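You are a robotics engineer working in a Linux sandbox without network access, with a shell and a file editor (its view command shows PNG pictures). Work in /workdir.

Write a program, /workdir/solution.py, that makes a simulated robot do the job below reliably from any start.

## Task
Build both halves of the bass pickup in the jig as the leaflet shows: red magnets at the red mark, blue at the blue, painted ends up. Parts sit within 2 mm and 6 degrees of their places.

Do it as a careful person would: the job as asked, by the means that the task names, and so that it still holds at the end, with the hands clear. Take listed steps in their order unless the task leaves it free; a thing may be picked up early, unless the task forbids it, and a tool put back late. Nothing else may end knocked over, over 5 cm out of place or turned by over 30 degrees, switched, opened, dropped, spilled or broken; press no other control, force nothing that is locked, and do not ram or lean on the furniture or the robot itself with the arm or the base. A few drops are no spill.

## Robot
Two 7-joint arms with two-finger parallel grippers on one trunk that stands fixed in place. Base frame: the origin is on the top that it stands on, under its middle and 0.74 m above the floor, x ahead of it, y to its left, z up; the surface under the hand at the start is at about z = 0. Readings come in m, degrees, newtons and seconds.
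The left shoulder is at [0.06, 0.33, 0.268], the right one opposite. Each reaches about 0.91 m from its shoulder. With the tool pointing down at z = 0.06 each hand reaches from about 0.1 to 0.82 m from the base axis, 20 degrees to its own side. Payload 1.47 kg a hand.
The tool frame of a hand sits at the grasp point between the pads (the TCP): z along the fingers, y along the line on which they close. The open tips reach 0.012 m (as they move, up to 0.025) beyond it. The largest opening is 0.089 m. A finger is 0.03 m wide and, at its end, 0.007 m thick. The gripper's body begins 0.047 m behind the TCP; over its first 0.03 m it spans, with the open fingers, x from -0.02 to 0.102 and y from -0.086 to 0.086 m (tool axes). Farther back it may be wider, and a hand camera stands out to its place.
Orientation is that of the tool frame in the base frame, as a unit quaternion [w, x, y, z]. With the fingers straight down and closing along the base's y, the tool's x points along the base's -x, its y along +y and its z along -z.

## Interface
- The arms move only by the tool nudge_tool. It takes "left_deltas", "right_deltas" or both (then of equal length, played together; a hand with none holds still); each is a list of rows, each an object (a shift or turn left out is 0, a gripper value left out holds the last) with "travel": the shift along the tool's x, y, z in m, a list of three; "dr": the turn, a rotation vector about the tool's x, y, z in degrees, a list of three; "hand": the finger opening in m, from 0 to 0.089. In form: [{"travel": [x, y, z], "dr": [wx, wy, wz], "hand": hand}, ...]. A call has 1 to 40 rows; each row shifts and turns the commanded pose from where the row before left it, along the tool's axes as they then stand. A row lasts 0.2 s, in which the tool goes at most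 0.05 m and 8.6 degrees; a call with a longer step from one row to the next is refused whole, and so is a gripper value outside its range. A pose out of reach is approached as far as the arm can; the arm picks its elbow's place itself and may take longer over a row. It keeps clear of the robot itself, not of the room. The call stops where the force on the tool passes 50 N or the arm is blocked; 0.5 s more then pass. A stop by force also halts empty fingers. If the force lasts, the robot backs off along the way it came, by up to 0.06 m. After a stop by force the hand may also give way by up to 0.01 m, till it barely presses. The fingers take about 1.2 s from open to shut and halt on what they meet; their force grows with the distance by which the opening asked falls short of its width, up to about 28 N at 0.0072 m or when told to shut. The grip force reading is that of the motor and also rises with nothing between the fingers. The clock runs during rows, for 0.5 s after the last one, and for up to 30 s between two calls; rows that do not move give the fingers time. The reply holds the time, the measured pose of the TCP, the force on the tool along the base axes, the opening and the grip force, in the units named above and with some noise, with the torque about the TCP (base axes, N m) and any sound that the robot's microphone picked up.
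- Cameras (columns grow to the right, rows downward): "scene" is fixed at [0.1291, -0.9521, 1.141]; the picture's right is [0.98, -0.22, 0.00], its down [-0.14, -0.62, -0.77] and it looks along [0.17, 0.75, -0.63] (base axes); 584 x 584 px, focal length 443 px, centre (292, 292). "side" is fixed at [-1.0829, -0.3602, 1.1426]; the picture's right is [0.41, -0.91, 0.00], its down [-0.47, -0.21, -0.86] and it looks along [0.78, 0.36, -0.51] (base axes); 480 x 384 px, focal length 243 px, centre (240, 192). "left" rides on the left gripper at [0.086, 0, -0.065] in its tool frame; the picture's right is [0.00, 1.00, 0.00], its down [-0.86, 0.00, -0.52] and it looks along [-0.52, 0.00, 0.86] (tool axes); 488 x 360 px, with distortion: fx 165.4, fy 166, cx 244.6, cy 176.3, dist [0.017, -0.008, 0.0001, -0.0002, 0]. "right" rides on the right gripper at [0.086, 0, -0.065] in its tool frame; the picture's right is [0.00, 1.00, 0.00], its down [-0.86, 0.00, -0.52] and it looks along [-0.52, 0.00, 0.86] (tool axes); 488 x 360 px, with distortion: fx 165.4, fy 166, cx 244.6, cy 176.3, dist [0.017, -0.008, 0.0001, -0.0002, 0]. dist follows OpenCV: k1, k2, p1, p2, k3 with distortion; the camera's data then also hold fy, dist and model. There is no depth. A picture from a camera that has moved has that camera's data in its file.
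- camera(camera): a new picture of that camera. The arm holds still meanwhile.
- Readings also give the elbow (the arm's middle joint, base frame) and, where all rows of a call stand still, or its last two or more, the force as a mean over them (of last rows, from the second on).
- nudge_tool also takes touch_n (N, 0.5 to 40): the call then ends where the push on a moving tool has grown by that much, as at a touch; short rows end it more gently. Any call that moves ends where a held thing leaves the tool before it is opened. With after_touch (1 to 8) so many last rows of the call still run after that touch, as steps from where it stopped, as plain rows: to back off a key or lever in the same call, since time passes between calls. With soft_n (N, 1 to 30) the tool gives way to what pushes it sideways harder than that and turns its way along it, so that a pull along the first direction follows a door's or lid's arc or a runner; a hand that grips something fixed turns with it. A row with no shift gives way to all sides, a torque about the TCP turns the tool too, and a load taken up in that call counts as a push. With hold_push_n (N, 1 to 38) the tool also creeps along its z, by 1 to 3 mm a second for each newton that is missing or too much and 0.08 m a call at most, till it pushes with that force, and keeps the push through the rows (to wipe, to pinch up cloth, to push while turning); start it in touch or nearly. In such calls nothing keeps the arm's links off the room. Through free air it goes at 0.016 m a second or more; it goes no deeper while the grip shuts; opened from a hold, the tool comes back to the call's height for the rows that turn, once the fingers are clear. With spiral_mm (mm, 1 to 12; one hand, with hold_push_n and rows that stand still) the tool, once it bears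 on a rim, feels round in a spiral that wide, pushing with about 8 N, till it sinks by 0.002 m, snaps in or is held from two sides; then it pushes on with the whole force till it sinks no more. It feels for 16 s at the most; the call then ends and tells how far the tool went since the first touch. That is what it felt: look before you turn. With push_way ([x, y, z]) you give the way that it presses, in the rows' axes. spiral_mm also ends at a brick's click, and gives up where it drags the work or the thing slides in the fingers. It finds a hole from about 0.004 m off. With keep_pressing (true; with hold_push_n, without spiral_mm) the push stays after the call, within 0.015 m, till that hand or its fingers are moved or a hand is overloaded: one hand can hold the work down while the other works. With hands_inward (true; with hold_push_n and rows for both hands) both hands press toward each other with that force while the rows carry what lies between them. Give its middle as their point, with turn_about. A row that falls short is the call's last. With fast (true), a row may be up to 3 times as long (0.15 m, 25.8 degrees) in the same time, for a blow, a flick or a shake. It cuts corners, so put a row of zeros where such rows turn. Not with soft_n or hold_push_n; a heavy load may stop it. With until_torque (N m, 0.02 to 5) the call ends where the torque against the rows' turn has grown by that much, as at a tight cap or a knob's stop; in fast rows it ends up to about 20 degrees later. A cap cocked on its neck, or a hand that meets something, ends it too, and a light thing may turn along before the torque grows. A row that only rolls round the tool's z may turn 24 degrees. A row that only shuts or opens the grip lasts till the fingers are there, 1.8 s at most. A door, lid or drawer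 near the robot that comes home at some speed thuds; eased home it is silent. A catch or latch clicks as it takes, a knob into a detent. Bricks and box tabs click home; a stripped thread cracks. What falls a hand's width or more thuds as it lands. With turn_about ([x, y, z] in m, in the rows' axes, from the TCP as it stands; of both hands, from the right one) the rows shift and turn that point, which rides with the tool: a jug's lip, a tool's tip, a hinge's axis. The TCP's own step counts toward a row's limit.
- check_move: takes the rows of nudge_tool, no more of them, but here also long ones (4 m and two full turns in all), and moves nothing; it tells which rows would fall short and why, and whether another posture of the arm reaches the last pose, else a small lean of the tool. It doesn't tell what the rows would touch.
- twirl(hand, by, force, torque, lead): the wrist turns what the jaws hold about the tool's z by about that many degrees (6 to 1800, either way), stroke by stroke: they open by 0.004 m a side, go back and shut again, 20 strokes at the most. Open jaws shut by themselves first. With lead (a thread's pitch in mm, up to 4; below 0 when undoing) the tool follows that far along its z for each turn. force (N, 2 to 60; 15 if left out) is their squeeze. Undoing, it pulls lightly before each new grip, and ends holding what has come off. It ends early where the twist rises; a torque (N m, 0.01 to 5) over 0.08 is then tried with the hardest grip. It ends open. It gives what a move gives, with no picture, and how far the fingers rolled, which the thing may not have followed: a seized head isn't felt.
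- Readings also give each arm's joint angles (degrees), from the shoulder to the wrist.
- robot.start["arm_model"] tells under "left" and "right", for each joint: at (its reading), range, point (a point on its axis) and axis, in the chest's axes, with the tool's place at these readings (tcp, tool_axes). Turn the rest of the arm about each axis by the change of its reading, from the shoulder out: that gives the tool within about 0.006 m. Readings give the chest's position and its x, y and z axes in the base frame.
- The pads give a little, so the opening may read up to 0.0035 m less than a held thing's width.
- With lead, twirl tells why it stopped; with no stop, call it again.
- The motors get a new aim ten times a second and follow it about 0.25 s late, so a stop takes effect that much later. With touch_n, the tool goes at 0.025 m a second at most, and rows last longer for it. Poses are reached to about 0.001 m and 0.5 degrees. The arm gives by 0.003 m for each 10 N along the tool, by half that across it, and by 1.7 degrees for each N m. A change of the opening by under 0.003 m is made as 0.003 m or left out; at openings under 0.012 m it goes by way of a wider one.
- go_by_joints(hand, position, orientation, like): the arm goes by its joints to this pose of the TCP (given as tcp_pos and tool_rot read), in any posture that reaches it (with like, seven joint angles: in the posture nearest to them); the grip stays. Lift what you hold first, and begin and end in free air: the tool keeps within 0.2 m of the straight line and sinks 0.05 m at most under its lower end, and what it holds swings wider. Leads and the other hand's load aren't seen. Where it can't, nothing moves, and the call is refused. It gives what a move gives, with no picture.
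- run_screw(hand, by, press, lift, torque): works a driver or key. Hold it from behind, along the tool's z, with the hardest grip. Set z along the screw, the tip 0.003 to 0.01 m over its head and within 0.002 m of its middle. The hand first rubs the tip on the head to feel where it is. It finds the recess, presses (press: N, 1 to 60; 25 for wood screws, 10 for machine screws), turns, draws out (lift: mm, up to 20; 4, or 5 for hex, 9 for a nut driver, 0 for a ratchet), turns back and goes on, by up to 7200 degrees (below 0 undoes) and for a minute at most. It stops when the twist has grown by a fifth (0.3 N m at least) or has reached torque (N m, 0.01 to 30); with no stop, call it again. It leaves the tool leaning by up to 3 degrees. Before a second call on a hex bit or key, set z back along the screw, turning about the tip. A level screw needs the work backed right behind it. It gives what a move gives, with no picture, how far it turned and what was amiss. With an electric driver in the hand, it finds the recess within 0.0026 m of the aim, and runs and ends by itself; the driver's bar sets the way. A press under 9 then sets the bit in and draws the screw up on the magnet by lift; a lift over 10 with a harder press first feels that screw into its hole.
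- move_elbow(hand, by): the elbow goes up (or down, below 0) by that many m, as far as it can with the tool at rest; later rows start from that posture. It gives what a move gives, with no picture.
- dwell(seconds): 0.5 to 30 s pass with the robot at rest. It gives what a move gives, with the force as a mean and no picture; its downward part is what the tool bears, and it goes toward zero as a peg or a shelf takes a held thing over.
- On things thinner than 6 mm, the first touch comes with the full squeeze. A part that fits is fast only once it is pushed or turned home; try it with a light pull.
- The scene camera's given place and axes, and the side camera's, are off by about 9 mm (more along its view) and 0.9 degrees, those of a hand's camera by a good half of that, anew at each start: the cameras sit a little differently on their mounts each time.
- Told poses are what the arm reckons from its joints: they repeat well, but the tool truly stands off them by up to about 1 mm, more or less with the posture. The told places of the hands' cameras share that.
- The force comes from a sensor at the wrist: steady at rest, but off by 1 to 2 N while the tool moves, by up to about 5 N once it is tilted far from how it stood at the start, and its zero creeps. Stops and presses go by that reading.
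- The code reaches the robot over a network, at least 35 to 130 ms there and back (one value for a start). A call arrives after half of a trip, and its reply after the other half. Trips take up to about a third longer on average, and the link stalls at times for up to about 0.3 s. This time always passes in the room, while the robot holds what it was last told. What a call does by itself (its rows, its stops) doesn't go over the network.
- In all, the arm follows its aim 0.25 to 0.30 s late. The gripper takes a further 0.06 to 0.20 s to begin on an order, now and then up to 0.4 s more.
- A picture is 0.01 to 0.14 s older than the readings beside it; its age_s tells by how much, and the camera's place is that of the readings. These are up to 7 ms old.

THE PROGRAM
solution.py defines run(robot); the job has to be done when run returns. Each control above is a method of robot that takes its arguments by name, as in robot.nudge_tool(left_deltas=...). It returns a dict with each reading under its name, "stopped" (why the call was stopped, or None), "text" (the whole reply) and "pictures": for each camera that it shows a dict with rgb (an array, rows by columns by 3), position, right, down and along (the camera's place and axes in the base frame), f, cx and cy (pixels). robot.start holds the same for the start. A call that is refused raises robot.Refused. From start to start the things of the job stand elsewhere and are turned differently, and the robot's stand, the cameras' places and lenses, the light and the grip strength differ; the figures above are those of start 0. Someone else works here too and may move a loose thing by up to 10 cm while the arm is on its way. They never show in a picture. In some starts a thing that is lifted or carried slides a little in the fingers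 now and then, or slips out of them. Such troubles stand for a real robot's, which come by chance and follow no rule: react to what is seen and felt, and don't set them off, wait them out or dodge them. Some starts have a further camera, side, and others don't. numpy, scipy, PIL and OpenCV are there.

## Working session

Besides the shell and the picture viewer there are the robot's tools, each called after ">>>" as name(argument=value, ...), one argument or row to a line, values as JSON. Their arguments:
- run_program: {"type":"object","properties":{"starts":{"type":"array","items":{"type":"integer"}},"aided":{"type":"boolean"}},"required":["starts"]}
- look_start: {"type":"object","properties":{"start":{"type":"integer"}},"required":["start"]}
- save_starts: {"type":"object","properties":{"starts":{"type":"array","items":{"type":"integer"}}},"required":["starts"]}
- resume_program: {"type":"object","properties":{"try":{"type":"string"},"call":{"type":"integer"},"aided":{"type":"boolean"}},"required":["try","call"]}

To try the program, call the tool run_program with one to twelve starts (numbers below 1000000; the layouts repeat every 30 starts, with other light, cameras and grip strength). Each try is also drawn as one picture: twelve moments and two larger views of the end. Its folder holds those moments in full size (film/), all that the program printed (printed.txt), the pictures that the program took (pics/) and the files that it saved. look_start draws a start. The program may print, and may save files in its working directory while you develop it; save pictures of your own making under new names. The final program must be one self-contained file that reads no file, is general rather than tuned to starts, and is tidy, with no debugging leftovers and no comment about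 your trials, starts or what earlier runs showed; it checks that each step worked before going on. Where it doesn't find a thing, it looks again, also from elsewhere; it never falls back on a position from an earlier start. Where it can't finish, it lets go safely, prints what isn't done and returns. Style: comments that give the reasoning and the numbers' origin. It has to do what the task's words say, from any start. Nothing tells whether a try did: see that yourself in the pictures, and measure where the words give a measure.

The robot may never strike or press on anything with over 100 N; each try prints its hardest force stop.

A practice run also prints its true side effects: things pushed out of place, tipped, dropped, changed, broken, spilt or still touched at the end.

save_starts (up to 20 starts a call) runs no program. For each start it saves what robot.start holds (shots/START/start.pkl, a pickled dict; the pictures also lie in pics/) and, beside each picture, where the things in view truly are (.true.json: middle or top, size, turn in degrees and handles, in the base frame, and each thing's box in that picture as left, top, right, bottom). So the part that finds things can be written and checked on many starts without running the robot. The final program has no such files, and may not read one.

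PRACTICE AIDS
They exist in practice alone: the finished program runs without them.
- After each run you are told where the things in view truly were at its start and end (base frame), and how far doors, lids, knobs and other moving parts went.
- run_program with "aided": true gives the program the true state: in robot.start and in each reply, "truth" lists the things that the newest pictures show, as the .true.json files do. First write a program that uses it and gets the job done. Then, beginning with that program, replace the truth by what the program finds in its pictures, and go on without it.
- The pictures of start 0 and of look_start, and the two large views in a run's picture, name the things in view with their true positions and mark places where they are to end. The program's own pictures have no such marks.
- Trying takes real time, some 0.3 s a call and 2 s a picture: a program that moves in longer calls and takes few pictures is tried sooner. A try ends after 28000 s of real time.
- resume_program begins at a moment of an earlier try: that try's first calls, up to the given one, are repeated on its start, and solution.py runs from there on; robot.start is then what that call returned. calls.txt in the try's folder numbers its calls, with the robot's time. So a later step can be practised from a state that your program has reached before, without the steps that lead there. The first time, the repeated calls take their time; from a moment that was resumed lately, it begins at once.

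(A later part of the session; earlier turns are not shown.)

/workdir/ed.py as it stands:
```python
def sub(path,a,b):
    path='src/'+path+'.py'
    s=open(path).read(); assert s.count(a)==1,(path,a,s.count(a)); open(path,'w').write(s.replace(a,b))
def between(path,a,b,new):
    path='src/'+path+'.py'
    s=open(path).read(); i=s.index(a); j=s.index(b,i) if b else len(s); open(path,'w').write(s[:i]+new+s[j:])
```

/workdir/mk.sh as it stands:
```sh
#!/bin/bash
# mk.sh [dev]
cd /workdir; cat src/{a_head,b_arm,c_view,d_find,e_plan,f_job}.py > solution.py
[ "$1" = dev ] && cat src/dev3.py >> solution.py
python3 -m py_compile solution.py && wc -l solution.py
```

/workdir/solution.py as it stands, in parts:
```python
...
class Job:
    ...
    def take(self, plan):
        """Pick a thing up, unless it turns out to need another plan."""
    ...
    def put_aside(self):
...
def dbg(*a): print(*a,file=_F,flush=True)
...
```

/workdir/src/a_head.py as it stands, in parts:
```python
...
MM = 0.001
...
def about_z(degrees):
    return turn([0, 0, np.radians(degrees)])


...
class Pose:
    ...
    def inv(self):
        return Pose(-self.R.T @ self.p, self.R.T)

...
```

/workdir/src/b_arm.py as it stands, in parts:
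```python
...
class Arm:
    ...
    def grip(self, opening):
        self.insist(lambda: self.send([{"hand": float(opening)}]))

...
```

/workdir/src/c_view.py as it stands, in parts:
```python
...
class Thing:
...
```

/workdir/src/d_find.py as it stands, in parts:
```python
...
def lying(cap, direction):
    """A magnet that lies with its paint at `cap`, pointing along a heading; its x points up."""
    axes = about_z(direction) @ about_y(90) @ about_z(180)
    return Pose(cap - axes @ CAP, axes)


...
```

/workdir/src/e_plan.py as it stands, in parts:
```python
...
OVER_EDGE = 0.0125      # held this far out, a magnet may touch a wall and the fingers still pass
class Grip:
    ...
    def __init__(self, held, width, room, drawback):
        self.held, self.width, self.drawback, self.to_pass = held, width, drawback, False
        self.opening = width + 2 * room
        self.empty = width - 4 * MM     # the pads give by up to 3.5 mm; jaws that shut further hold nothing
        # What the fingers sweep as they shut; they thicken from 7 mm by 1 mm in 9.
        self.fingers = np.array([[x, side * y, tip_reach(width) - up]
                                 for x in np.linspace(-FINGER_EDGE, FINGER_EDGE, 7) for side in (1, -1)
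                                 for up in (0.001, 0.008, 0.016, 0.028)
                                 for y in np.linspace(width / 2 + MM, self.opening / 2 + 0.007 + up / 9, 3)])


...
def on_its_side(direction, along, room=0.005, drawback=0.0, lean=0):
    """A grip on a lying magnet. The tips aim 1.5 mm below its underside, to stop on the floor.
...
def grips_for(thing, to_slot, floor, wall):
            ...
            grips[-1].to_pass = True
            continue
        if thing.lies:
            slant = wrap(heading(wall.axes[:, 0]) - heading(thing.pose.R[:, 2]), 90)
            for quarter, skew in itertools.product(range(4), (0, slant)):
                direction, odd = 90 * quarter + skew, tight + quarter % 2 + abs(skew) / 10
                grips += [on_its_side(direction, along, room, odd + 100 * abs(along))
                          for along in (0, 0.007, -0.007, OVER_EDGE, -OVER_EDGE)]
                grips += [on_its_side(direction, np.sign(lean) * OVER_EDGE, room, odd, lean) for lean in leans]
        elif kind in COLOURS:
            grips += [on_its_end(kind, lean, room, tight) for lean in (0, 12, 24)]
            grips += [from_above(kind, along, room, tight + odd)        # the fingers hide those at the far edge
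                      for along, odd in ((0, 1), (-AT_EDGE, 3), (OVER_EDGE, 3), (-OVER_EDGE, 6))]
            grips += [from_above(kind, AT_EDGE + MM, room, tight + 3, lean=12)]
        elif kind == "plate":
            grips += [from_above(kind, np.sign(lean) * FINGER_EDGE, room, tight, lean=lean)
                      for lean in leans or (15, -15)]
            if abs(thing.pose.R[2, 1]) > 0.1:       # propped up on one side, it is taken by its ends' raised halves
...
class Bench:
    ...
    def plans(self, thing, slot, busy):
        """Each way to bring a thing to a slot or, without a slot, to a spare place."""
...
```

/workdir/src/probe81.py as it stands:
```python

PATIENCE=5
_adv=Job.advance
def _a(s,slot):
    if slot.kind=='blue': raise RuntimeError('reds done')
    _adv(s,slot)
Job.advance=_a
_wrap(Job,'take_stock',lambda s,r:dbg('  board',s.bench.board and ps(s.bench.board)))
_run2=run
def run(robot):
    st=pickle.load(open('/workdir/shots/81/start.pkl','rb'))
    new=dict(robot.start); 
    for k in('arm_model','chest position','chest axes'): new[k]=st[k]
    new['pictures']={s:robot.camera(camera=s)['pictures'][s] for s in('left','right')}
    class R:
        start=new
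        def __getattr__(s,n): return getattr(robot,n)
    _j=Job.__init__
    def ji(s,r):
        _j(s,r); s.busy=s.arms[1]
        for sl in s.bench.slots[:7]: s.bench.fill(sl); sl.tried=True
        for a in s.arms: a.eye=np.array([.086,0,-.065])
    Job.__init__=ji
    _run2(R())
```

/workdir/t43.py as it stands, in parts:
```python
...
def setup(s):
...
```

>>> resume_program(
  try="045_start81",
  call=326,
  aided=true,
)

```text
start 81: the program ran to its end; ended at 707 s after 355 calls; force stops 0; side effects: none; picture: runs/047_start81/film.png
truly, at the start (base frame, m): pickup jig middle [0.262, -0.194, 0.012], turned -6.0 degrees; brass base plate middle [0.209, 0.03, 0.017], turned -87.0 degrees; wound coil middle [0.25, 0.134, 0.008], turned 25.0 degrees; pickup cover middle [0.332, 0.096, 0.012], turned 54.0 degrees; north pole magnet middle [0.202, -0.376, 0.01], turned 103.0 degrees; brass base plate middle [0.209, -0.06, 0.017], turned -92.0 degrees; wound coil middle [0.273, -0.06, 0.016], turned -85.0 degrees; pickup cover middle [0.337, -0.06, 0.015], turned -96.0 degrees; south pole magnet middle [0.19, -0.465, 0.004], turned 87.0 degrees; pickup leaflet middle [0.485, -0.194, 0.133], turned -89.0 degrees; coil board middle [0.275, -0.015, 0.008], turned -90.0 degrees; screw carton middle [0.635, 0.105, 0.02], turned -96.0 degrees; power plug middle [0.417, 0.216, 0.009], turned -90.0 degrees; blue tour t-shirt middle [0.291, -0.787, 0.046], its own corners (two of the hem, then the upper outer ends) [[0.334, -0.688, 0.002], [0.315, -0.72, 0.002], [0.252, -0.69, 0.031], [0.265, -0.691, 0.004]], the middle of its top edge [0.27, -0.845, 0.079], 12% lying open; power lead middle [0.558, 0.236, 0.006]; power plug middle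 [0.417, 0.256, 0.009], turned -90.0 degrees
truly, at the end (base frame, m): pickup jig middle [0.262, -0.194, 0.012], turned -6.0 degrees; brass base plate middle [0.3, -0.22, 0.019], turned -6.0 degrees; wound coil middle [0.225, -0.168, 0.028], turned -6.0 degrees; pickup cover middle [0.332, 0.096, 0.012], turned 54.0 degrees; north pole magnet middle [0.218, -0.167, 0.03], turned -36.0 degrees; north pole magnet middle [0.23, -0.169, 0.03], turned 101.0 degrees; north pole magnet middle [0.206, -0.166, 0.03], turned 109.0 degrees; north pole magnet middle [0.242, -0.17, 0.03], turned -172.0 degrees; brass base plate middle [0.225, -0.168, 0.019], turned -6.0 degrees; wound coil middle [0.299, -0.22, 0.028], turned -6.0 degrees; pickup cover middle [0.337, -0.06, 0.015], turned -96.0 degrees; south pole magnet middle [0.19, -0.465, 0.004], turned 87.0 degrees; coil board middle [0.275, -0.015, 0.008], turned -90.0 degrees; magnet stand middle [0.26, -0.45, 0.009], turned -90.0 degrees; pickup leaflet middle [0.485, -0.194, 0.133], turned -89.0 degrees; patch plug middle [0.198, 0.216, 0.011], turned -90.0 degrees
truly, parts that move: brown shipping carton back wall turns from 90 (shut) to 0 (open) degrees: 178 at the start, 178 to 178 on the way, 178 at the end; brown shipping carton left wall turns from 90 (shut) to 0 (open) degrees: 2 at the start, 2 to 2 on the way, 2 at the end; brown shipping carton back bottom flap turns from 90 (shut) to 0 (open) degrees: 0 at the start, 0 to 0 on the way, 0 at the end
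the fingers met something on their way to a red magnet; looking again
the fingers met something on their way to a red magnet; looking again
a red magnet is not where it was; looking again
Traceback (most recent call last):
  File "solution.py", line 1917, in run
    try: _run(robot)
         ~~~~^^^^^^^
  File "solution.py", line 1832, in run
    job.build()
    ~~~~~~~~~^^
  File "solution.py", line 1804, in build
    self.advance(self.bench.missing()[0])
    ~~~~~~~~~~~~^^^^^^^^^^^^^^^^^^^^^^^^^
  File "solution.py", line 1924, in _a
    if slot.kind=='blue': raise RuntimeError('reds done')
                          ^^^^^^^^^^^^^^^^^^^^^^^^^^^^^^^
RuntimeError: reds done
```

```bash
cd /workdir && cp v/final_v2.py.txt solution.py; grep -v "look #" runs/047_start81/dbg.txt | cut -c1-200 | head -120
```

```text
    POSTURE right [-132.0, 3.0, 0.0, 101.0, -0.0, 75.0, -62.0] [-120.0, 3.0, -12.0, 101.0, 1.0, 76.0, -62.0]
    POSTURE left [42.0, 5.0, 0.0, 122.0, 11.0, 65.0, -144.0] [33.0, 4.0, 9.0, 122.0, 10.0, 65.0, -143.0]
  cal left [1.1, 1.7, -8.8] [0.57 0.41 0.28] [261.9, -194.5, 18.0] yaw -5.6 tilt 0.0 m 0.89 s 0.99
    POSTURE left [-132.0, 3.0, 0.0, 101.0, 0.0, 75.0, -62.0] [-113.0, 3.0, -19.0, 102.0, 1.0, 75.0, -62.0]
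  cal right [-0.9, -0.9, -5.6] [-0.25  0.18 -0.04] [263.0, -193.6, 18.0] yaw -5.9 tilt 0.0 m 0.96 s 1.00
    jig [262.7, -193.5, 17.7] yaw -6.0 tilt 0.1 m 1.00 s 0.39
    seated a red magnet at the red mark True off [-0.8, -0.3, 0.0] yaw -0.0 tilt 0.0 m 1.00 s 1.00 TRUE d [0.4, 0.2, -0.3] yaw 109.0 tilt 0
    seated a red magnet at the red mark True off [-0.7, -0.1, 0.0] yaw -0.0 tilt 0.0 m 1.00 s 1.00 TRUE d [0.4, 0.1, -0.3] yaw -36.0 tilt 0
    seated a red magnet at the red mark True off [-0.9, -0.4, 0.0] yaw 0.0 tilt 0.0 m 1.00 s 1.00 TRUE d [0.2, 0.6, -0.3] yaw 102.0 tilt 0
    jig [263.1, -194.0, 17.7] yaw -5.8 tilt 0.1 m 1.00 s 0.68
    coil blue [-0.4, 0.0, 0.0] 0.13 m 0.99 s 1.00
    seated a coil at the blue mark True off [-0.0, 0.1, -0.3] yaw -0.1 tilt 0.3 m 0.98 s 1.00 TRUE d [1.2, 0.2, -0.6] yaw -6.0 tilt 0
  done audit
  loose red [268.5, -123.8, 4.0] yaw 69.6 tilt 90.0 m 0.71 s 1.00
  loose blue [234.5, -498.1, 32.0] yaw -0.0 tilt 0.0 m 1.00 s -1.00
  loose blue [316.2, -424.0, 20.0] yaw -0.0 tilt 0.0 m 0.97 s -1.00
  loose blue [286.9, -434.0, 32.0] yaw -0.0 tilt 0.0 m 0.94 s -1.00
  loose blue [181.5, -464.5, 4.0] yaw -3.4 tilt 90.0 m 0.76 s 1.00
  loose cover [337.6, -59.9, 22.4] yaw 83.9 tilt 0.0 m 1.00 s 0.68
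  loose cover [331.9, 96.5, 18.6] yaw 55.0 tilt 8.9 m 0.96 s 1.00
  board [274.7, -15.8, 8.0] yaw -179.9 tilt 0.0
  done recover
PLAN a red magnet at the red mark ASIDE right red cost 32.4 drawback 8.1 [268.5, -123.8, 4.0] yaw 69.6 tilt 90.0 m 0.71 s 1.00 real 815
    part [267.9, -125.2, 4.0] yaw 68.9 tilt 90.0 m 0.79 s 1.00 TRUE d [1.8, -0.0, -0.0] yaw 164.0 tilt 90
    feel True short [0.0, 0.1, -21.9] p [270.3, -126.4, 47.3] f [0.0, 0.6, 1.0] w 22.9
  !! close_on the fingers met something on their way to a red magnet
  !! take the fingers met something on their way to a red magnet
    POSTURE right [-132.0, 3.0, 0.0, 101.0, -0.0, 75.0, -62.0] [-114.0, 4.0, -18.0, 101.0, 1.0, 76.0, -63.0]
    jig [261.9, -194.5, 18.3] yaw -5.5 tilt 0.1 m 1.00 s 0.88
    seated a red magnet at the red mark True off [-0.3, -0.0, 0.0] yaw 0.0 tilt 0.0 m 0.92 s 1.00 TRUE d [-0.0, -1.1, 0.4] yaw 109.0 tilt 0
    seated a red magnet at the red mark True off [-0.3, 0.2, 0.0] yaw 0.0 tilt 0.0 m 0.88 s 1.00 TRUE d [-0.0, -0.9, 0.4] yaw -36.0 tilt 0
    seated a red magnet at the red mark True off [-0.4, -0.3, 0.0] yaw -0.0 tilt 0.0 m 0.92 s 1.00 TRUE d [-0.3, -0.6, 0.4] yaw 102.0 tilt 0
    jig [261.7, -194.8, 18.1] yaw -5.6 tilt 0.2 m 1.00 s 0.77
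    coil blue [-0.2, 0.1, 0.0] -0.08 m 0.98 s 1.00
    seated a coil at the blue mark True off [-0.1, -0.0, 0.2] yaw 0.1 tilt 1.4 m 0.97 s 1.00 TRUE d [0.0, -0.8, 0.1] yaw -6.0 tilt 0
  done audit
  loose red [268.4, -124.5, 4.0] yaw 77.3 tilt 90.0 m 0.77 s 1.00
  loose blue [287.1, -434.2, 32.0] yaw 0.0 tilt 0.0 m 1.00 s -1.00
  loose blue [234.8, -498.5, 32.0] yaw 0.0 tilt 0.0 m 1.00 s -1.00
  loose blue [316.4, -424.2, 20.0] yaw 0.0 tilt 0.0 m 0.96 s -1.00
  loose blue [181.3, -464.5, 4.0] yaw -4.0 tilt 90.0 m 0.80 s 1.00
  loose cover [337.7, -59.7, 22.2] yaw 84.3 tilt 0.0 m 1.00 s 0.84
  loose cover [332.1, 96.8, 18.4] yaw 55.0 tilt 8.4 m 0.95 s 0.99
  board [275.8, -14.4, 8.0] yaw 0.0 tilt 0.0
  done recover
PLAN a red magnet at the red mark ASIDE left red cost 19.8 drawback 7.4 [268.4, -124.5, 4.0] yaw 77.3 tilt 90.0 m 0.77 s 1.00 real 893
    part [267.8, -126.0, 4.0] yaw 76.5 tilt 90.0 m 0.81 s 1.00 TRUE d [1.0, -0.5, 0.0] yaw 164.0 tilt 90
    feel True short [0.5, 0.2, -21.5] p [269.2, -126.2, 47.2] f [0.3, 0.4, 0.3] w 20.8
  !! close_on the fingers met something on their way to a red magnet
  !! take the fingers met something on their way to a red magnet
    jig [262.7, -193.5, 17.8] yaw -6.0 tilt 0.1 m 1.00 s 0.68
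    seated a red magnet at the red mark True off [-0.5, -0.4, -0.0] yaw -0.0 tilt 0.0 m 1.00 s 1.00 TRUE d [0.8, 0.1, -0.2] yaw 109.0 tilt 0
    seated a red magnet at the red mark True off [-0.4, -0.2, 0.0] yaw 0.0 tilt 0.0 m 1.00 s 1.00 TRUE d [0.8, 0.0, -0.2] yaw -36.0 tilt 0
    seated a red magnet at the red mark True off [-0.6, -0.4, -0.0] yaw -0.0 tilt 0.0 m 0.98 s 1.00 TRUE d [0.5, 0.6, -0.2] yaw 102.0 tilt 0
    jig [263.5, -194.0, 17.9] yaw -6.0 tilt 0.1 m 1.00 s 0.38
    coil blue [-0.5, -0.1, 0.0] -0.05 m 1.00 s 1.00
    seated a coil at the blue mark True off [-0.0, 0.1, 0.3] yaw 0.1 tilt 0.6 m 1.00 s 1.00 TRUE d [1.5, 0.1, 0.1] yaw -6.0 tilt 0
  done audit
  loose red [270.1, -123.8, 20.0] yaw 0.0 tilt 0.0 m 0.73 s -1.00
  loose blue [286.7, -434.2, 32.0] yaw -0.0 tilt 0.0 m 1.00 s -1.00
  loose blue [315.8, -424.2, 20.0] yaw 0.0 tilt 0.0 m 1.00 s -1.00
  loose blue [234.9, -497.9, 32.0] yaw -0.0 tilt 0.0 m 0.95 s -1.00
  loose blue [181.3, -464.4, 4.0] yaw -3.8 tilt 90.0 m 0.72 s 1.00
  loose cover [331.8, 96.3, 18.8] yaw 54.9 tilt 8.3 m 0.91 s 1.00
  loose cover [337.2, -60.7, 21.0] yaw 83.8 tilt 0.0 m 0.90 s 0.90
  board [274.8, -15.9, 8.0] yaw 0.2 tilt 0.0
  done recover
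PLAN a red magnet at the red mark  right red cost 6.4 drawback 3.0 [270.1, -123.8, 20.0] yaw 84.0 tilt 0.0 real 1000
  !! sight_part a red magnet is not where it was
  !! take a red magnet is not where it was
    POSTURE right [-132.0, 3.0, 0.0, 101.0, -0.0, 75.0, -62.0] [-123.0, 3.0, -9.0, 101.0, 0.0, 75.0, -62.0]
    POSTURE left [42.0, 5.0, 0.0, 122.0, 11.0, 65.0, -144.0] [33.0, 5.0, 9.0, 122.0, 10.0, 65.0, -143.0]
    jig [262.1, -194.0, 17.9] yaw -5.7 tilt 0.1 m 0.99 s 0.82
    seated a red magnet at the red mark True off [-0.3, -0.0, -0.0] yaw -0.0 tilt 0.0 m 0.98 s 1.00 TRUE d [0.2, -0.4, -0.1] yaw 109.0 tilt 0
    seated a red magnet at the red mark True off [-0.2, 0.2, -0.0] yaw 0.0 tilt 0.0 m 0.96 s 1.00 TRUE d [0.3, -0.4, -0.1] yaw -36.0 tilt 0
    seated a red magnet at the red mark True off [-0.2, -0.3, -0.0] yaw 0.0 tilt 0.0 m 0.96 s 1.00 TRUE d [0.2, -0.1, -0.1] yaw 102.0 tilt 0
    jig [261.9, -194.6, 17.8] yaw -5.6 tilt 0.3 m 1.00 s 0.76
    coil blue [-0.0, 0.1, 0.0] -0.24 m 0.96 s 1.00
    seated a coil at the blue mark True off [0.2, 0.1, -0.4] yaw -0.1 tilt 0.8 m 0.95 s 1.00 TRUE d [0.8, -0.4, -0.9] yaw -6.0 tilt 0
  done audit
  loose red [268.6, -124.0, 4.0] yaw -99.9 tilt 90.0 m 0.76 s 1.00
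  loose blue [316.1, -424.2, 20.0] yaw 0.0 tilt 0.0 m 1.00 s -1.00
  loose blue [234.6, -498.2, 32.0] yaw -0.0 tilt 0.0 m 1.00 s -1.00
  loose blue [286.9, -434.1, 32.0] yaw -0.0 tilt 0.0 m 0.91 s -1.00
  loose blue [440.1, -352.1, 20.0] yaw -0.0 tilt 0.0 m 0.87 s -1.00
  loose cover [337.6, -60.0, 22.3] yaw 83.8 tilt 0.0 m 1.00 s 0.69
  loose cover [331.9, 96.4, 19.1] yaw 55.0 tilt 8.4 m 0.95 s 1.00
  board [274.8, -15.8, 8.0] yaw 0.2 tilt 0.0
  done recover
PLAN a red magnet at the red mark ASIDE left red cost 37.9 drawback 8.3 [268.6, -124.0, 4.0] yaw -99.9 tilt 90.0 m 0.76 s 1.00 real 1084
    part [267.2, -126.0, 4.0] yaw 68.4 tilt 90.0 m 0.81 s 1.00 TRUE d [0.5, -0.6, 0.0] yaw 164.0 tilt 90
    feel True short [-0.2, 0.0, -2.9] p [270.4, -118.7, 30.3] f [0.4, -0.1, 0.4] w 22.9
    grip p [270.5, -118.8, 30.4] f [0.5, -0.5, 0.6] w 8.1
    held [-18.6, -2.7, 20.0] yaw -0.0 tilt 64.1
  done take
    jig [262.7, -194.3, 18.0] yaw -5.7 tilt 0.0 m 1.00 s 0.50
    feel True short [1.4, 0.6, -4.1] p [310.1, -166.5, 48.6] f [0.4, -0.4, 0.9] w 7.7
    grip p [310.0, -165.5, 48.5] f [0.5, -0.3, 0.4] w 19.5
  done put_aside
PLAN a red magnet at the red mark  left red cost 0.8 drawback 0.0 [304.6, -171.8, 22.0] yaw -9.0 tilt 90.0 m 1.00 s -1.00 real 1143
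    part [307.9, -172.5, 22.0] yaw 70.3 tilt 90.0 m 0.98 s 1.00 TRUE d [0.4, -0.1, -0.0] yaw 160.0 tilt 90
  done take
PLAN a red magnet at the red mark  left red cost 0.3 drawback 0.0 [307.9, -172.5, 22.0] yaw 70.3 tilt 90.0 m 0.98 s 1.00 real 1156
    part [308.3, -172.8, 22.0] yaw 70.5 tilt 90.0 m 1.00 s 1.00 TRUE d [0.7, -0.4, -0.0] yaw 160.0 tilt 90
    feel True short [-0.2, 0.4, -2.1] p [317.1, -147.0, 43.7] f [0.5, -0.3, 0.8] w 16.7
    grip p [317.0, -147.0, 43.6] f [0.4, -0.1, 0.5] w 7.7
    held [27.3, 0.0, 21.7] yaw 0.0 tilt 90.0
  done take
    offer red [280.8, -32.8, 107.6] yaw 89.7 tilt 40.1 m 1.00 s 1.00 moved [1.2, -0.4, -0.1] yaw 0.0 tilt 0.0
    offer red [280.8, -32.8, 107.6] yaw 89.7 tilt 40.1 m 0.95 s 1.00 moved [0.0, -0.0, -0.0] yaw 0.0 tilt 0.0
    feel False short [-0.5, 0.5, 0.4] p [280.3, -34.5, 126.7] f [-0.2, -0.2, 2.7] w 17.7
    grip p [280.8, -34.4, 126.7] f [0.6, -0.1, 2.7] w 7.7
    held [11.1, 0.0, 15.7] yaw 180.0 tilt 0.0
    grip p [280.1, 0.1, 100.3] f [0.6, -0.3, 0.6] w 17.7
    POSTURE left [-132.0, 3.0, 0.0, 101.0, 0.0, 75.0, -62.0] [-116.0, 4.0, -16.0, 101.0, 1.0, 76.0, -63.0]
  done hand_over
    load [11.2, 0.1, 15.7] yaw 180.0 tilt 0.0 m 0.83 blind TRUE d [-0.0, 0.5, -0.8] yaw -170.0 tilt 0
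    jig [263.0, -193.8, 18.0] yaw -6.0 tilt 0.0 m 1.00 s 0.73
    coil red [-0.7, -0.1, 0.0] -0.07 m 1.00 s 0.46
    settle miss [-0.0, -0.3, -0.4] -0.19
```

```bash
cd /workdir && python3 - <<'E'
from ed import *
sub('e_plan','''for up in (0.001, 0.008, 0.016, 0.028)''','''for up in (0.001, 0.008, 0.016, 0.020, 0.028)''')
sub('e_plan','''                grips += [on_its_side(direction, np.sign(lean) * OVER_EDGE, room, odd, lean) for lean in leans]
''','''                grips += [on_its_side(direction, np.sign(lean) * (OVER_EDGE + off * MM), room, odd + abs(off) / 2, lean)
                          for lean in leans for off in (0, 2, -3)]
''')
E
time (python3 t43.py v/mc_a.pkl $(seq 0 14) > v/mc_a.txt &  python3 t43.py v/mc_b.pkl $(seq 15 29) > v/mc_b.txt; wait); cat v/mc_a.txt v/mc_b.txt | tr ' ' '\n' | grep -E '^(XX|[A-Z][2-9][0-9])' | sort | uniq -c | tr '\n' ' '
python3 t5b.py > v/t5_c.txt 2>&1; diff <(sed 's/ t [0-9.]*$//' v/t5_v2.txt) <(sed 's/ t [0-9.]*$//' v/t5_c.txt)
cat > t45.py <<'E'
from t43 import *
B=setup(21)
for err in (0,-7,7):
  for dy in (0,-.001,.001):
    P=lying(np.array([.2665,-.1185+dy,.004])+about_z(-106+err)[:,0]*.00725,-106+err); P.match=1; th=Thing('red',P); B.loose.append(th)
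    t=time.time(); pl=sorted(B.plans(th,None,B.arms[0]),key=lambda p:p.cost); B.loose.remove(th)
    print(err,dy,'%.1fs'%(time.time()-t),[(p.arm.side,round(p.cost,1),round(p.grip.drawback,1),round((p.pose@p.grip.held.inv()).yaw),round(p.grip.opening*1000)) for p in pl[:3]])
E
python3 t45.py
```

```text
      1 A20       1 A26       1 A27       1 A30       3 D21       1 D22       2 D23       1 D24       1 D37       4 XX 2c2
< 1 L0 R1 R0 R0 R0 L1 L6 L!5(3) L~1 L0 L0 L3 L4(3) L2 R2 leaf 51
---
> 1 L0 R1 R0 R0 R0 L1 L6 L!6(4) L~1 L0 L0 L3 L4(3) L2 R2 leaf 51
5c5
< 4 L1 L1 L1 L1 L0 L0 R1 L!7(1) L~0 L0 L0 L~1 R8(3) L3 L4 leaf 1000
---
> 4 L1 L1 L1 L1 L0 L0 R1 L!5(1) L~1 L0 L0 L~1 R8(3) L3 L4 leaf 1000
13c13
< 12 L0 R1 R0 R1 R0 L1 R!1(0) R~1 -- R0 L~1 L4 R!12(4) R~0 R1 R2 leaf 42
---
> 12 L0 R1 R0 R1 R0 L1 R!2(0) R~1 -- R0 L~1 L4 R!11(5) R~0 R1 R2 leaf 42
19c19
< 17 L0 R1 R0 R0 R0 R0 L1 L8(6) L9(3) L10(3) L17(3) R!1(0) R~1 R1 R2 leaf 54
---
> 17 L0 R1 R0 R0 R0 R0 L1 L8(6) L9(3) L10(3) L17(3) R!2(1) R~1 R1 R2 leaf 54
25c25
< 23 L0 L0 L0 L1 R1 R4(3) R4(3) -- R3 R!0(0) R~0 -- -- R1 L2 leaf 56
---
> 23 L0 L0 L0 L1 R1 R4(3) R4(3) -- R3 R!1(0) R~0 -- -- R1 L2 leaf 56
0 0 0.9s [('left', np.float64(17.3), np.float64(8.8), 84, 21), ('right', np.float64(18.8), np.float64(8.8), 84, 21), ('left', np.float64(19.3), np.float64(10.8), 84, 16)]
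0 -0.001 0.8s [('left', np.float64(21.8), np.float64(8.8), 84, 21), ('right', np.float64(23.3), np.float64(8.8), 84, 21), ('left', np.float64(23.8), np.float64(10.8), 84, 16)]
0 0.001 0.9s [('left', np.float64(20.2), np.float64(8.8), 84, 21), ('left', np.float64(20.8), np.float64(7.8), 84, 21), ('left', np.float64(21.0), np.float64(10.8), 84, 16)]
-7 0 0.8s [('left', np.float64(18.0), np.float64(9.4), 84, 23), ('right', np.float64(19.5), np.float64(9.4), 84, 23), ('left', np.float64(20.0), np.float64(11.4), 84, 18)]
-7 -0.001 0.8s [('left', np.float64(22.5), np.float64(9.4), 84, 23), ('right', np.float64(24.1), np.float64(9.4), 84, 23), ('left', np.float64(24.5), np.float64(11.4), 84, 18)]
-7 0.001 0.8s [('left', np.float64(21.5), np.float64(9.4), 84, 23), ('left', np.float64(21.5), np.float64(8.4), 84, 23), ('left', np.float64(22.2), np.float64(11.4), 84, 18)]
7 0 0.9s [('left', np.float64(16.6), np.float64(8.0), 84, 19), ('right', np.float64(18.1), np.float64(8.0), 84, 19), ('left', np.float64(18.6), np.float64(10.0), 84, 14)]
7 -0.001 0.9s [('left', np.float64(21.1), np.float64(8.0), 84, 19), ('right', np.float64(22.6), np.float64(8.0), 84, 19), ('left', np.float64(23.1), np.float64(10.0), 84, 14)]
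7 0.001 0.9s [('left', np.float64(19.0), np.float64(8.0), 84, 19), ('left', np.float64(19.8), np.float64(10.0), 84, 14), ('left', np.float64(20.1), np.float64(7.0), 84, 19)]
real	2m2.478s
user	3m59.685s
sys	0m0.147s
```

```bash
cd /workdir && cat > src/probe81b.py <<'E'

PATIENCE=12
CASES=[(25,.007,0),(45,.007,0),(65,-.007,0),(135,.0125,0),(45,.0125,27),(70,.0095,27),(270,.0145,27),(240,-.0125,-15),(300,.0125,15),(20,-.0145,-27)]
_gf=grips_for
_adv2=Job.advance
def _a2(s,slot):
    global grips_for
    reds=[t for t in s.bench.loose if t.kind=='red' and t.lies and t.pose.p[2]>.015]
    if not CASES: raise RuntimeError('cases done')
    if s.load or not reds: return _adv2(s,slot)
    d,along,lean=CASES.pop(0); dbg('CASE',d,along,lean)
    grips_for=lambda *a:[on_its_side(d,along,.005,0,lean)]
    try:
        for _ in range(3):
            plan=min(s.bench.plans(reds[0],None,s.busy),key=lambda p:p.cost,default=None)
            if not plan: dbg('  no plan'); return
            dbg('  cost %.1f width %.1f'%(plan.cost,plan.grip.width*1000),plan.arm.side); s.take(plan)
            if s.load: s.put_aside(); break
    finally: grips_for=_gf
Job.advance=_a2
E
./mk.sh dev; cat src/probe81.py src/probe81b.py >> solution.py
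```

```text
1920 solution.py
```

>>> resume_program(
  try="045_start81",
  call=326,
  aided=true,
)

```text
start 81: the program ran to its end; ended at 890 s after 560 calls; force stops 0; side effects: none; picture: runs/048_start81/film.png
truly, at the start (base frame, m): pickup jig middle [0.262, -0.194, 0.012], turned -6.0 degrees; brass base plate middle [0.209, 0.03, 0.017], turned -87.0 degrees; wound coil middle [0.25, 0.134, 0.008], turned 25.0 degrees; pickup cover middle [0.332, 0.096, 0.012], turned 54.0 degrees; north pole magnet middle [0.202, -0.376, 0.01], turned 103.0 degrees; brass base plate middle [0.209, -0.06, 0.017], turned -92.0 degrees; wound coil middle [0.273, -0.06, 0.016], turned -85.0 degrees; pickup cover middle [0.337, -0.06, 0.015], turned -96.0 degrees; south pole magnet middle [0.19, -0.465, 0.004], turned 87.0 degrees; pickup leaflet middle [0.485, -0.194, 0.133], turned -89.0 degrees; coil board middle [0.275, -0.015, 0.008], turned -90.0 degrees; screw carton middle [0.635, 0.105, 0.02], turned -96.0 degrees; power plug middle [0.417, 0.216, 0.009], turned -90.0 degrees; blue tour t-shirt middle [0.291, -0.787, 0.046], its own corners (two of the hem, then the upper outer ends) [[0.334, -0.688, 0.002], [0.315, -0.72, 0.002], [0.252, -0.69, 0.031], [0.265, -0.691, 0.004]], the middle of its top edge [0.27, -0.845, 0.079], 12% lying open; power lead middle [0.558, 0.236, 0.006]; power plug middle [0.417, 0.256, 0.009], turned -90.0 degrees
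truly, at the end (base frame, m): pickup jig middle [0.262, -0.194, 0.012], turned -6.0 degrees; brass base plate middle [0.3, -0.22, 0.019], turned -6.0 degrees; wound coil middle [0.224, -0.168, 0.028], turned -6.0 degrees; pickup cover middle [0.332, 0.097, 0.012], turned 54.0 degrees; north pole magnet middle [0.218, -0.167, 0.03], turned -36.0 degrees; north pole magnet middle [0.23, -0.169, 0.03], turned 102.0 degrees; north pole magnet middle [0.206, -0.166, 0.03], turned 109.0 degrees; north pole magnet middle [0.31, -0.163, 0.022], turned -165.0 degrees; wound coil middle [0.299, -0.22, 0.028], turned -6.0 degrees; pickup cover middle [0.337, -0.059, 0.015], turned -96.0 degrees; coil board middle [0.275, -0.014, 0.008], turned -90.0 degrees; pickup leaflet middle [0.499, -0.193, 0.133], turned -90.0 degrees; magnet stand middle [0.26, -0.45, 0.009], turned -90.0 degrees; patch plug middle [0.198, 0.216, 0.011], turned -90.0 degrees; patch lead middle [0.297, 0.237, 0.007]; screw carton middle [0.635, 0.105, 0.02], turned -96.0 degrees
truly, parts that move: brown shipping carton left wall turns from 90 (shut) to 0 (open) degrees: 2 at the start, 2 to 2 on the way, 2 at the end; brown shipping carton back wall turns from 90 (shut) to 0 (open) degrees: 178 at the start, 178 to 178 on the way, 178 at the end
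the fingers met something on their way to a red magnet; looking again
the fingers met something on their way to a red magnet; looking again
the right arm finds no way to [ 0.34  -0.619  0.16 ]; looking again
the fingers met something on their way to a red magnet; looking again
the fingers met something on their way to a red magnet; looking again
Traceback (most recent call last):
  File "solution.py", line 1918, in run
    try: _run(robot)
         ~~~~^^^^^^^
  File "solution.py", line 1833, in run
    job.build()
    ~~~~~~~~~^^
  File "solution.py", line 1805, in build
    self.advance(self.bench.missing()[0])
    ~~~~~~~~~~~~^^^^^^^^^^^^^^^^^^^^^^^^^
  File "solution.py", line 1953, in _a2
    if not CASES: raise RuntimeError('cases done')
                  ^^^^^^^^^^^^^^^^^^^^^^^^^^^^^^^^
RuntimeError: cases done
```

```bash
cd /workdir && cp v/final_v2.py.txt solution.py; grep -v "look #\|seated\|  jig\|coil blue\|loose blue\|loose cover\|done audit\|done recover" runs/048_start81/dbg.txt | cut -c1-230 | head -170
```

```text
    POSTURE right [-132.0, 3.0, 0.0, 101.0, -0.0, 75.0, -62.0] [-119.0, 3.0, -13.0, 101.0, 1.0, 75.0, -62.0]
    POSTURE left [42.0, 5.0, 0.0, 122.0, 11.0, 65.0, -144.0] [33.0, 4.0, 8.0, 122.0, 10.0, 65.0, -143.0]
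  cal left [1.5, 1.4, -8.6] [0.55 0.34 0.29] [261.9, -194.5, 18.0] yaw -5.6 tilt 0.0 m 0.90 s 0.98
  cal right [-0.9, -0.7, -5.6] [-0.24  0.2   0.06] [262.9, -193.8, 18.0] yaw -6.0 tilt 0.0 m 0.96 s 1.00
  loose red [268.5, -123.7, 4.0] yaw 75.3 tilt 90.0 m 0.67 s 1.00
  board [275.1, -15.9, 8.0] yaw -179.9 tilt 0.0
PLAN a red magnet at the red mark ASIDE right red cost 20.8 drawback 9.0 [268.5, -123.7, 4.0] yaw 75.3 tilt 90.0 m 0.67 s 1.00 real 143
    part [268.7, -125.0, 4.0] yaw 73.4 tilt 90.0 m 0.77 s 1.00 TRUE d [2.0, 0.4, 0.0] yaw 164.0 tilt 90
    feel True short [1.1, 0.5, -21.9] p [270.0, -128.0, 47.8] f [-1.4, -0.2, 3.1] w 20.8
  !! close_on the fingers met something on their way to a red magnet
  !! take the fingers met something on their way to a red magnet
  loose red [268.2, -124.1, 4.0] yaw 73.9 tilt 90.0 m 0.76 s 1.00
  board [276.0, -14.2, 8.0] yaw 180.0 tilt 0.0
PLAN a red magnet at the red mark ASIDE left red cost 18.1 drawback 9.1 [268.2, -124.1, 4.0] yaw 73.9 tilt 90.0 m 0.76 s 1.00 real 248
    part [267.2, -125.9, 4.0] yaw 73.8 tilt 90.0 m 0.77 s 1.00 TRUE d [0.4, -0.4, -0.0] yaw 164.0 tilt 90
    feel True short [0.4, 0.7, -22.2] p [268.7, -129.6, 47.7] f [0.1, 0.0, 1.2] w 20.8
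  !! close_on the fingers met something on their way to a red magnet
  !! take the fingers met something on their way to a red magnet
    REFUSED go_by_joints it found no way there; nothing moved
    OOR the right arm finds no way to [ 0.34  -0.619  0.16 ] [340.5, -618.8, 160.0] yaw 117.4 tilt 15.0 [-126.0, 3.0, -6.0, 101.0, 0.0, 76.0, -62.0]
  !! take_stock the right arm finds no way to [ 0.34  -0.619  0.16 ]
  !! take_stock the right arm finds no way to [ 0.34  -0.619  0.16 ]
  !! recover the right arm finds no way to [ 0.34  -0.619  0.16 ]
    POSTURE right [-132.0, 3.0, 0.0, 101.0, -0.0, 75.0, -62.0] [-123.0, 3.0, -9.0, 101.0, 1.0, 76.0, -62.0]
    POSTURE left [42.0, 5.0, 0.0, 122.0, 11.0, 65.0, -144.0] [34.0, 5.0, 9.0, 122.0, 10.0, 65.0, -143.0]
  loose red [268.5, -124.0, 4.0] yaw 69.7 tilt 90.0 m 0.71 s 1.00
  board [274.5, -15.9, 8.0] yaw -179.9 tilt 0.0
PLAN a red magnet at the red mark ASIDE left red cost 28.2 drawback 9.7 [268.5, -124.0, 4.0] yaw 69.7 tilt 90.0 m 0.71 s 1.00 real 396
    part [267.4, -125.0, 4.0] yaw 69.9 tilt 90.0 m 0.83 s 1.00 TRUE d [0.7, 0.5, -0.0] yaw 164.0 tilt 90
    feel True short [0.1, 0.2, -22.0] p [269.9, -129.0, 47.5] f [0.2, 0.3, 1.5] w 23.2
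  !! close_on the fingers met something on their way to a red magnet
  !! take the fingers met something on their way to a red magnet
    POSTURE left [-132.0, 3.0, 0.0, 101.0, 0.0, 75.0, -62.0] [-114.0, 4.0, -18.0, 101.0, 1.0, 76.0, -63.0]
  loose red [268.5, -124.4, 4.0] yaw 78.4 tilt 90.0 m 0.75 s 1.00
  board [276.0, -14.3, 8.0] yaw 179.9 tilt 0.0
PLAN a red magnet at the red mark ASIDE right red cost 28.2 drawback 7.3 [268.5, -124.4, 4.0] yaw 78.4 tilt 90.0 m 0.75 s 1.00 real 505
    part [269.0, -125.4, 4.0] yaw 79.2 tilt 90.0 m 0.65 s 1.00 TRUE d [0.4, 0.5, -0.0] yaw 164.0 tilt 90
    feel True short [-0.1, -0.3, -2.9] p [270.0, -117.4, 30.3] f [-0.3, -0.3, 1.4] w 19.5
    grip p [270.1, -117.4, 30.3] f [-0.2, 0.0, 1.4] w 8.1
    held [-19.1, -0.9, 19.8] yaw -0.0 tilt 63.1
  done take
    feel True short [1.5, -0.2, -3.5] p [311.8, -165.3, 48.1] f [-0.1, -0.6, 1.7] w 8.1
    grip p [311.9, -165.4, 49.2] f [-0.2, -0.3, 1.6] w 16.7
  done put_aside
CASE 25 0.007 0
  cost 0.6 width 15.7 right
    part [311.7, -173.3, 22.0] yaw 84.1 tilt 90.0 m 0.94 s 1.00 TRUE d [0.9, -0.3, 0.0] yaw -180.0 tilt 90
    feel True short [0.0, 0.1, -1.7] p [308.9, -157.0, 43.5] f [-0.2, -0.2, 0.4] w 25.7
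    grip p [308.9, -157.0, 43.6] f [0.0, 0.1, 0.3] w 7.7
    held [15.9, 4.2, 21.5] yaw 25.0 tilt 90.0
  done take
    feel True short [-0.2, -0.3, -4.2] p [310.1, -156.1, 43.7] f [0.0, -0.1, 0.6] w 7.7
    grip p [310.2, -156.2, 44.4] f [-0.2, -0.2, 0.1] w 22.9
  done put_aside
CASE 45 0.007 0
  cost 0.1 width 19.8 right
    part [316.0, -171.0, 22.0] yaw 107.3 tilt 90.0 m 0.98 s 1.00 TRUE d [0.9, 0.6, -0.0] yaw -161.0 tilt 90
  done take
  cost 0.1 width 19.8 right
    part [316.0, -170.8, 22.0] yaw 109.4 tilt 90.0 m 0.96 s 1.00 TRUE d [0.9, 0.7, -0.0] yaw -161.0 tilt 90
    feel True short [0.3, -0.4, -1.6] p [307.1, -157.9, 43.4] f [-0.2, -0.5, 0.7] w 29.5
    grip p [307.1, -157.9, 43.7] f [-0.1, -0.4, 1.2] w 7.7
    held [13.8, 7.1, 21.3] yaw 45.0 tilt 90.0
  done take
    feel True short [-0.0, -0.0, -4.3] p [305.0, -160.6, 43.6] f [-0.2, -0.2, -0.1] w 7.7
    grip p [304.8, -160.5, 44.5] f [0.0, -0.1, 0.2] w 26.7
  done put_aside
CASE 65 -0.007 0
  cost 0.1 width 21.5 right
    part [321.2, -167.6, 22.0] yaw 132.0 tilt 90.0 m 0.71 s 1.00 TRUE d [2.7, 3.0, -0.0] yaw -110.0 tilt 90
  done take
  cost 0.9 width 21.5 right
    part [321.7, -166.1, 22.0] yaw 111.2 tilt 90.0 m 0.98 s 1.00 TRUE d [0.5, 0.8, -0.0] yaw -110.0 tilt 90
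  done take
  cost 0.2 width 21.5 right
    part [322.2, -166.0, 22.0] yaw 151.0 tilt 90.0 m 1.00 s 1.00 TRUE d [0.8, 0.4, -0.0] yaw -110.0 tilt 90
    feel True short [0.2, 0.4, -1.5] p [318.2, -157.8, 43.3] f [-0.2, -0.4, 0.3] w 31.6
    grip p [318.2, -157.7, 43.7] f [-0.5, -0.2, 1.6] w 20.5
    held [-2.9, 9.1, 21.3] yaw 65.0 tilt 90.0
  done take
    feel True short [-0.4, 0.1, -4.3] p [314.6, -157.9, 43.6] f [-0.2, -0.2, 0.2] w 20.5
    grip p [314.7, -157.7, 44.6] f [-0.2, -0.2, 0.0] w 28.5
  done put_aside
CASE 135 0.0125 0
  cost 0.3 width 19.8 right
    part [322.2, -164.5, 22.0] yaw -4.5 tilt 90.0 m 0.71 s 1.00 TRUE d [2.3, 0.6, -0.0] yaw -94.0 tilt 90
    feel True short [0.3, 0.1, -1.8] p [320.0, -172.9, 43.6] f [-0.3, -0.8, 0.5] w 27.9
    grip p [320.0, -172.9, 43.7] f [-0.2, -0.6, 0.4] w 7.7
    held [5.2, 7.1, 21.6] yaw 135.0 tilt 90.0
  done take
    feel True short [0.0, -0.4, -4.0] p [318.7, -173.2, 43.6] f [-0.1, -0.4, 0.3] w 7.7
    grip p [318.7, -173.2, 44.5] f [-0.2, -0.3, 0.0] w 26.7
  done put_aside
CASE 45 0.0125 27
  cost 9.5 width 19.8 right
    part [314.9, -168.2, 22.0] yaw 134.1 tilt 90.0 m 0.88 s 1.00 TRUE d [1.9, -0.0, 0.0] yaw -141.0 tilt 90
  done take
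  cost 10.6 width 19.8 right
    part [313.1, -169.1, 22.0] yaw 131.2 tilt 90.0 m 0.79 s 1.00 TRUE d [1.1, -0.1, 0.0] yaw -141.0 tilt 90
    feel True short [0.5, -0.1, -33.3] p [323.1, -163.2, 75.3] f [-0.3, 0.1, 2.2] w 29.5
  !! close_on the fingers met something on their way to a red magnet
  !! take the fingers met something on their way to a red magnet
    POSTURE right [-48.0, 3.0, 0.0, 123.0, 4.0, 68.0, -167.0] [-36.0, 3.0, -12.0, 123.0, 5.0, 68.0, -168.0]
    POSTURE left [30.0, -2.0, 0.0, 129.0, 8.0, 66.0, -154.0] [21.0, -2.0, 10.0, 129.0, 8.0, 66.0, -154.0]
  loose red [313.7, -168.7, 22.0] yaw 131.3 tilt 90.0 m 0.82 s 1.00
  board [274.9, -15.2, 8.0] yaw -179.8 tilt 0.0
CASE 70 0.0095 27
  cost 10.7 width 21.5 left
    part [312.0, -169.7, 22.0] yaw 135.7 tilt 90.0 m 0.88 s 1.00 TRUE d [-0.9, -1.5, 0.0] yaw -141.0 tilt 90
    feel False short [0.2, 0.3, -1.9] p [309.4, -160.9, 47.4] f [1.0, 0.3, 3.6] w 31.9
    grip p [308.9, -161.2, 47.7] f [0.8, -0.2, 3.2] w 20.8
    held [10.4, 9.4, 23.2] yaw 180.0 tilt 81.1
  done take
    feel True short [-1.4, 0.3, -4.1] p [217.4, -221.8, 47.7] f [0.5, -0.1, 1.2] w 20.8
    grip p [217.3, -221.9, 48.6] f [0.5, -0.2, 0.8] w 28.5
  done put_aside
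CASE 270 0.0145 27
  no plan
CASE 240 -0.0125 -15
  cost 10.1 width 21.3 left
    part [221.8, -229.1, 22.0] yaw -38.1 tilt 90.0 m 0.81 s 1.00 TRUE d [-1.1, -0.1, -0.0] yaw -130.0 tilt 90
    feel False short [0.5, -0.6, -1.5] p [209.0, -225.8, 46.4] f [0.6, -0.2, 2.2] w 31.3
    grip p [209.2, -226.1, 46.8] f [0.4, 0.0, 3.6] w 20.5
    held [-16.5, -8.7, 20.8] yaw -0.0 tilt 82.6
  done take
    feel True short [1.3, -0.3, -4.2] p [304.4, -166.6, 46.8] f [0.6, -0.2, 1.3] w 20.5
    grip p [304.0, -166.3, 47.5] f [0.5, -0.2, 0.7] w 27.9
  done put_aside
CASE 300 0.0125 15
  cost 4.1 width 21.3 left
    part [316.8, -170.3, 22.0] yaw 145.4 tilt 90.0 m 0.92 s 1.00 TRUE d [-0.5, -0.7, -0.0] yaw -127.0 tilt 90
    feel False short [-0.2, -0.3, -1.5] p [309.2, -159.5, 46.3] f [0.4, -1.0, 2.2] w 31.3
    grip p [308.7, -159.9, 46.3] f [-1.0, -0.2, 4.0] w 7.7
    held [16.2, -8.7, 20.9] yaw -180.0 tilt 82.6
  done take
    feel True short [-0.4, -0.6, -3.8] p [310.5, -159.2, 46.1] f [0.5, -0.3, 1.3] w 7.7
    grip p [310.4, -158.8, 47.3] f [0.3, -0.3, 0.6] w 27.6
  done put_aside
CASE 20 -0.0145 -27
  cost 7.2 width 14.4 left
    part [311.0, -169.5, 22.0] yaw -107.1 tilt 90.0 m 0.73 s 1.00 TRUE d [2.6, -1.9, 0.0] yaw 174.0 tilt 90
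  done take
  cost 7.8 width 14.4 left
    part [309.1, -169.3, 22.0] yaw 86.3 tilt 90.0 m 0.94 s 1.00 TRUE d [-0.7, -1.3, 0.0] yaw 174.0 tilt 90
  done take
  cost 8.1 width 14.4 right
    POSTURE left [-132.0, 3.0, 0.0, 101.0, 0.0, 75.0, -62.0] [-114.0, 3.0, -18.0, 102.0, 1.0, 76.0, -63.0]
    part [310.5, -168.3, 22.0] yaw 85.2 tilt 90.0 m 0.94 s 1.00 TRUE d [0.4, -0.3, 0.0] yaw 174.0 tilt 90
    feel True short [-0.1, -0.4, -2.0] p [311.9, -158.6, 47.6] f [-0.3, -0.8, 0.8] w 23.9
    grip p [311.9, -158.6, 47.7] f [0.1, -0.1, -0.1] w 8.1
    held [-3.6, 3.4, 26.9] yaw 0.0 tilt 64.7
  done take
    feel True short [1.6, 0.1, -3.7] p [310.0, -163.3, 47.6] f [0.1, 0.0, 0.0] w 8.1
    grip p [310.2, -163.0, 48.6] f [0.3, -0.2, -0.5] w 21.7
  done put_aside
Traceback (most recent call last):
  File "solution.py", line 1918, in run
    try: _run(robot)
         ~~~~^^^^^^^
  File "solution.py", line 1833, in run
    job.build()
    ~~~~~~~~~^^
  File "solution.py", line 1805, in build
    self.advance(self.bench.missing()[0])
    ~~~~~~~~~~~~^^^^^^^^^^^^^^^^^^^^^^^^^
  File "solution.py", line 1953, in _a2
    if not CASES: raise RuntimeError('cases done')
                  ^^^^^^^^^^^^^^^^^^^^^^^^^^^^^^^^
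RuntimeError: cases done
```

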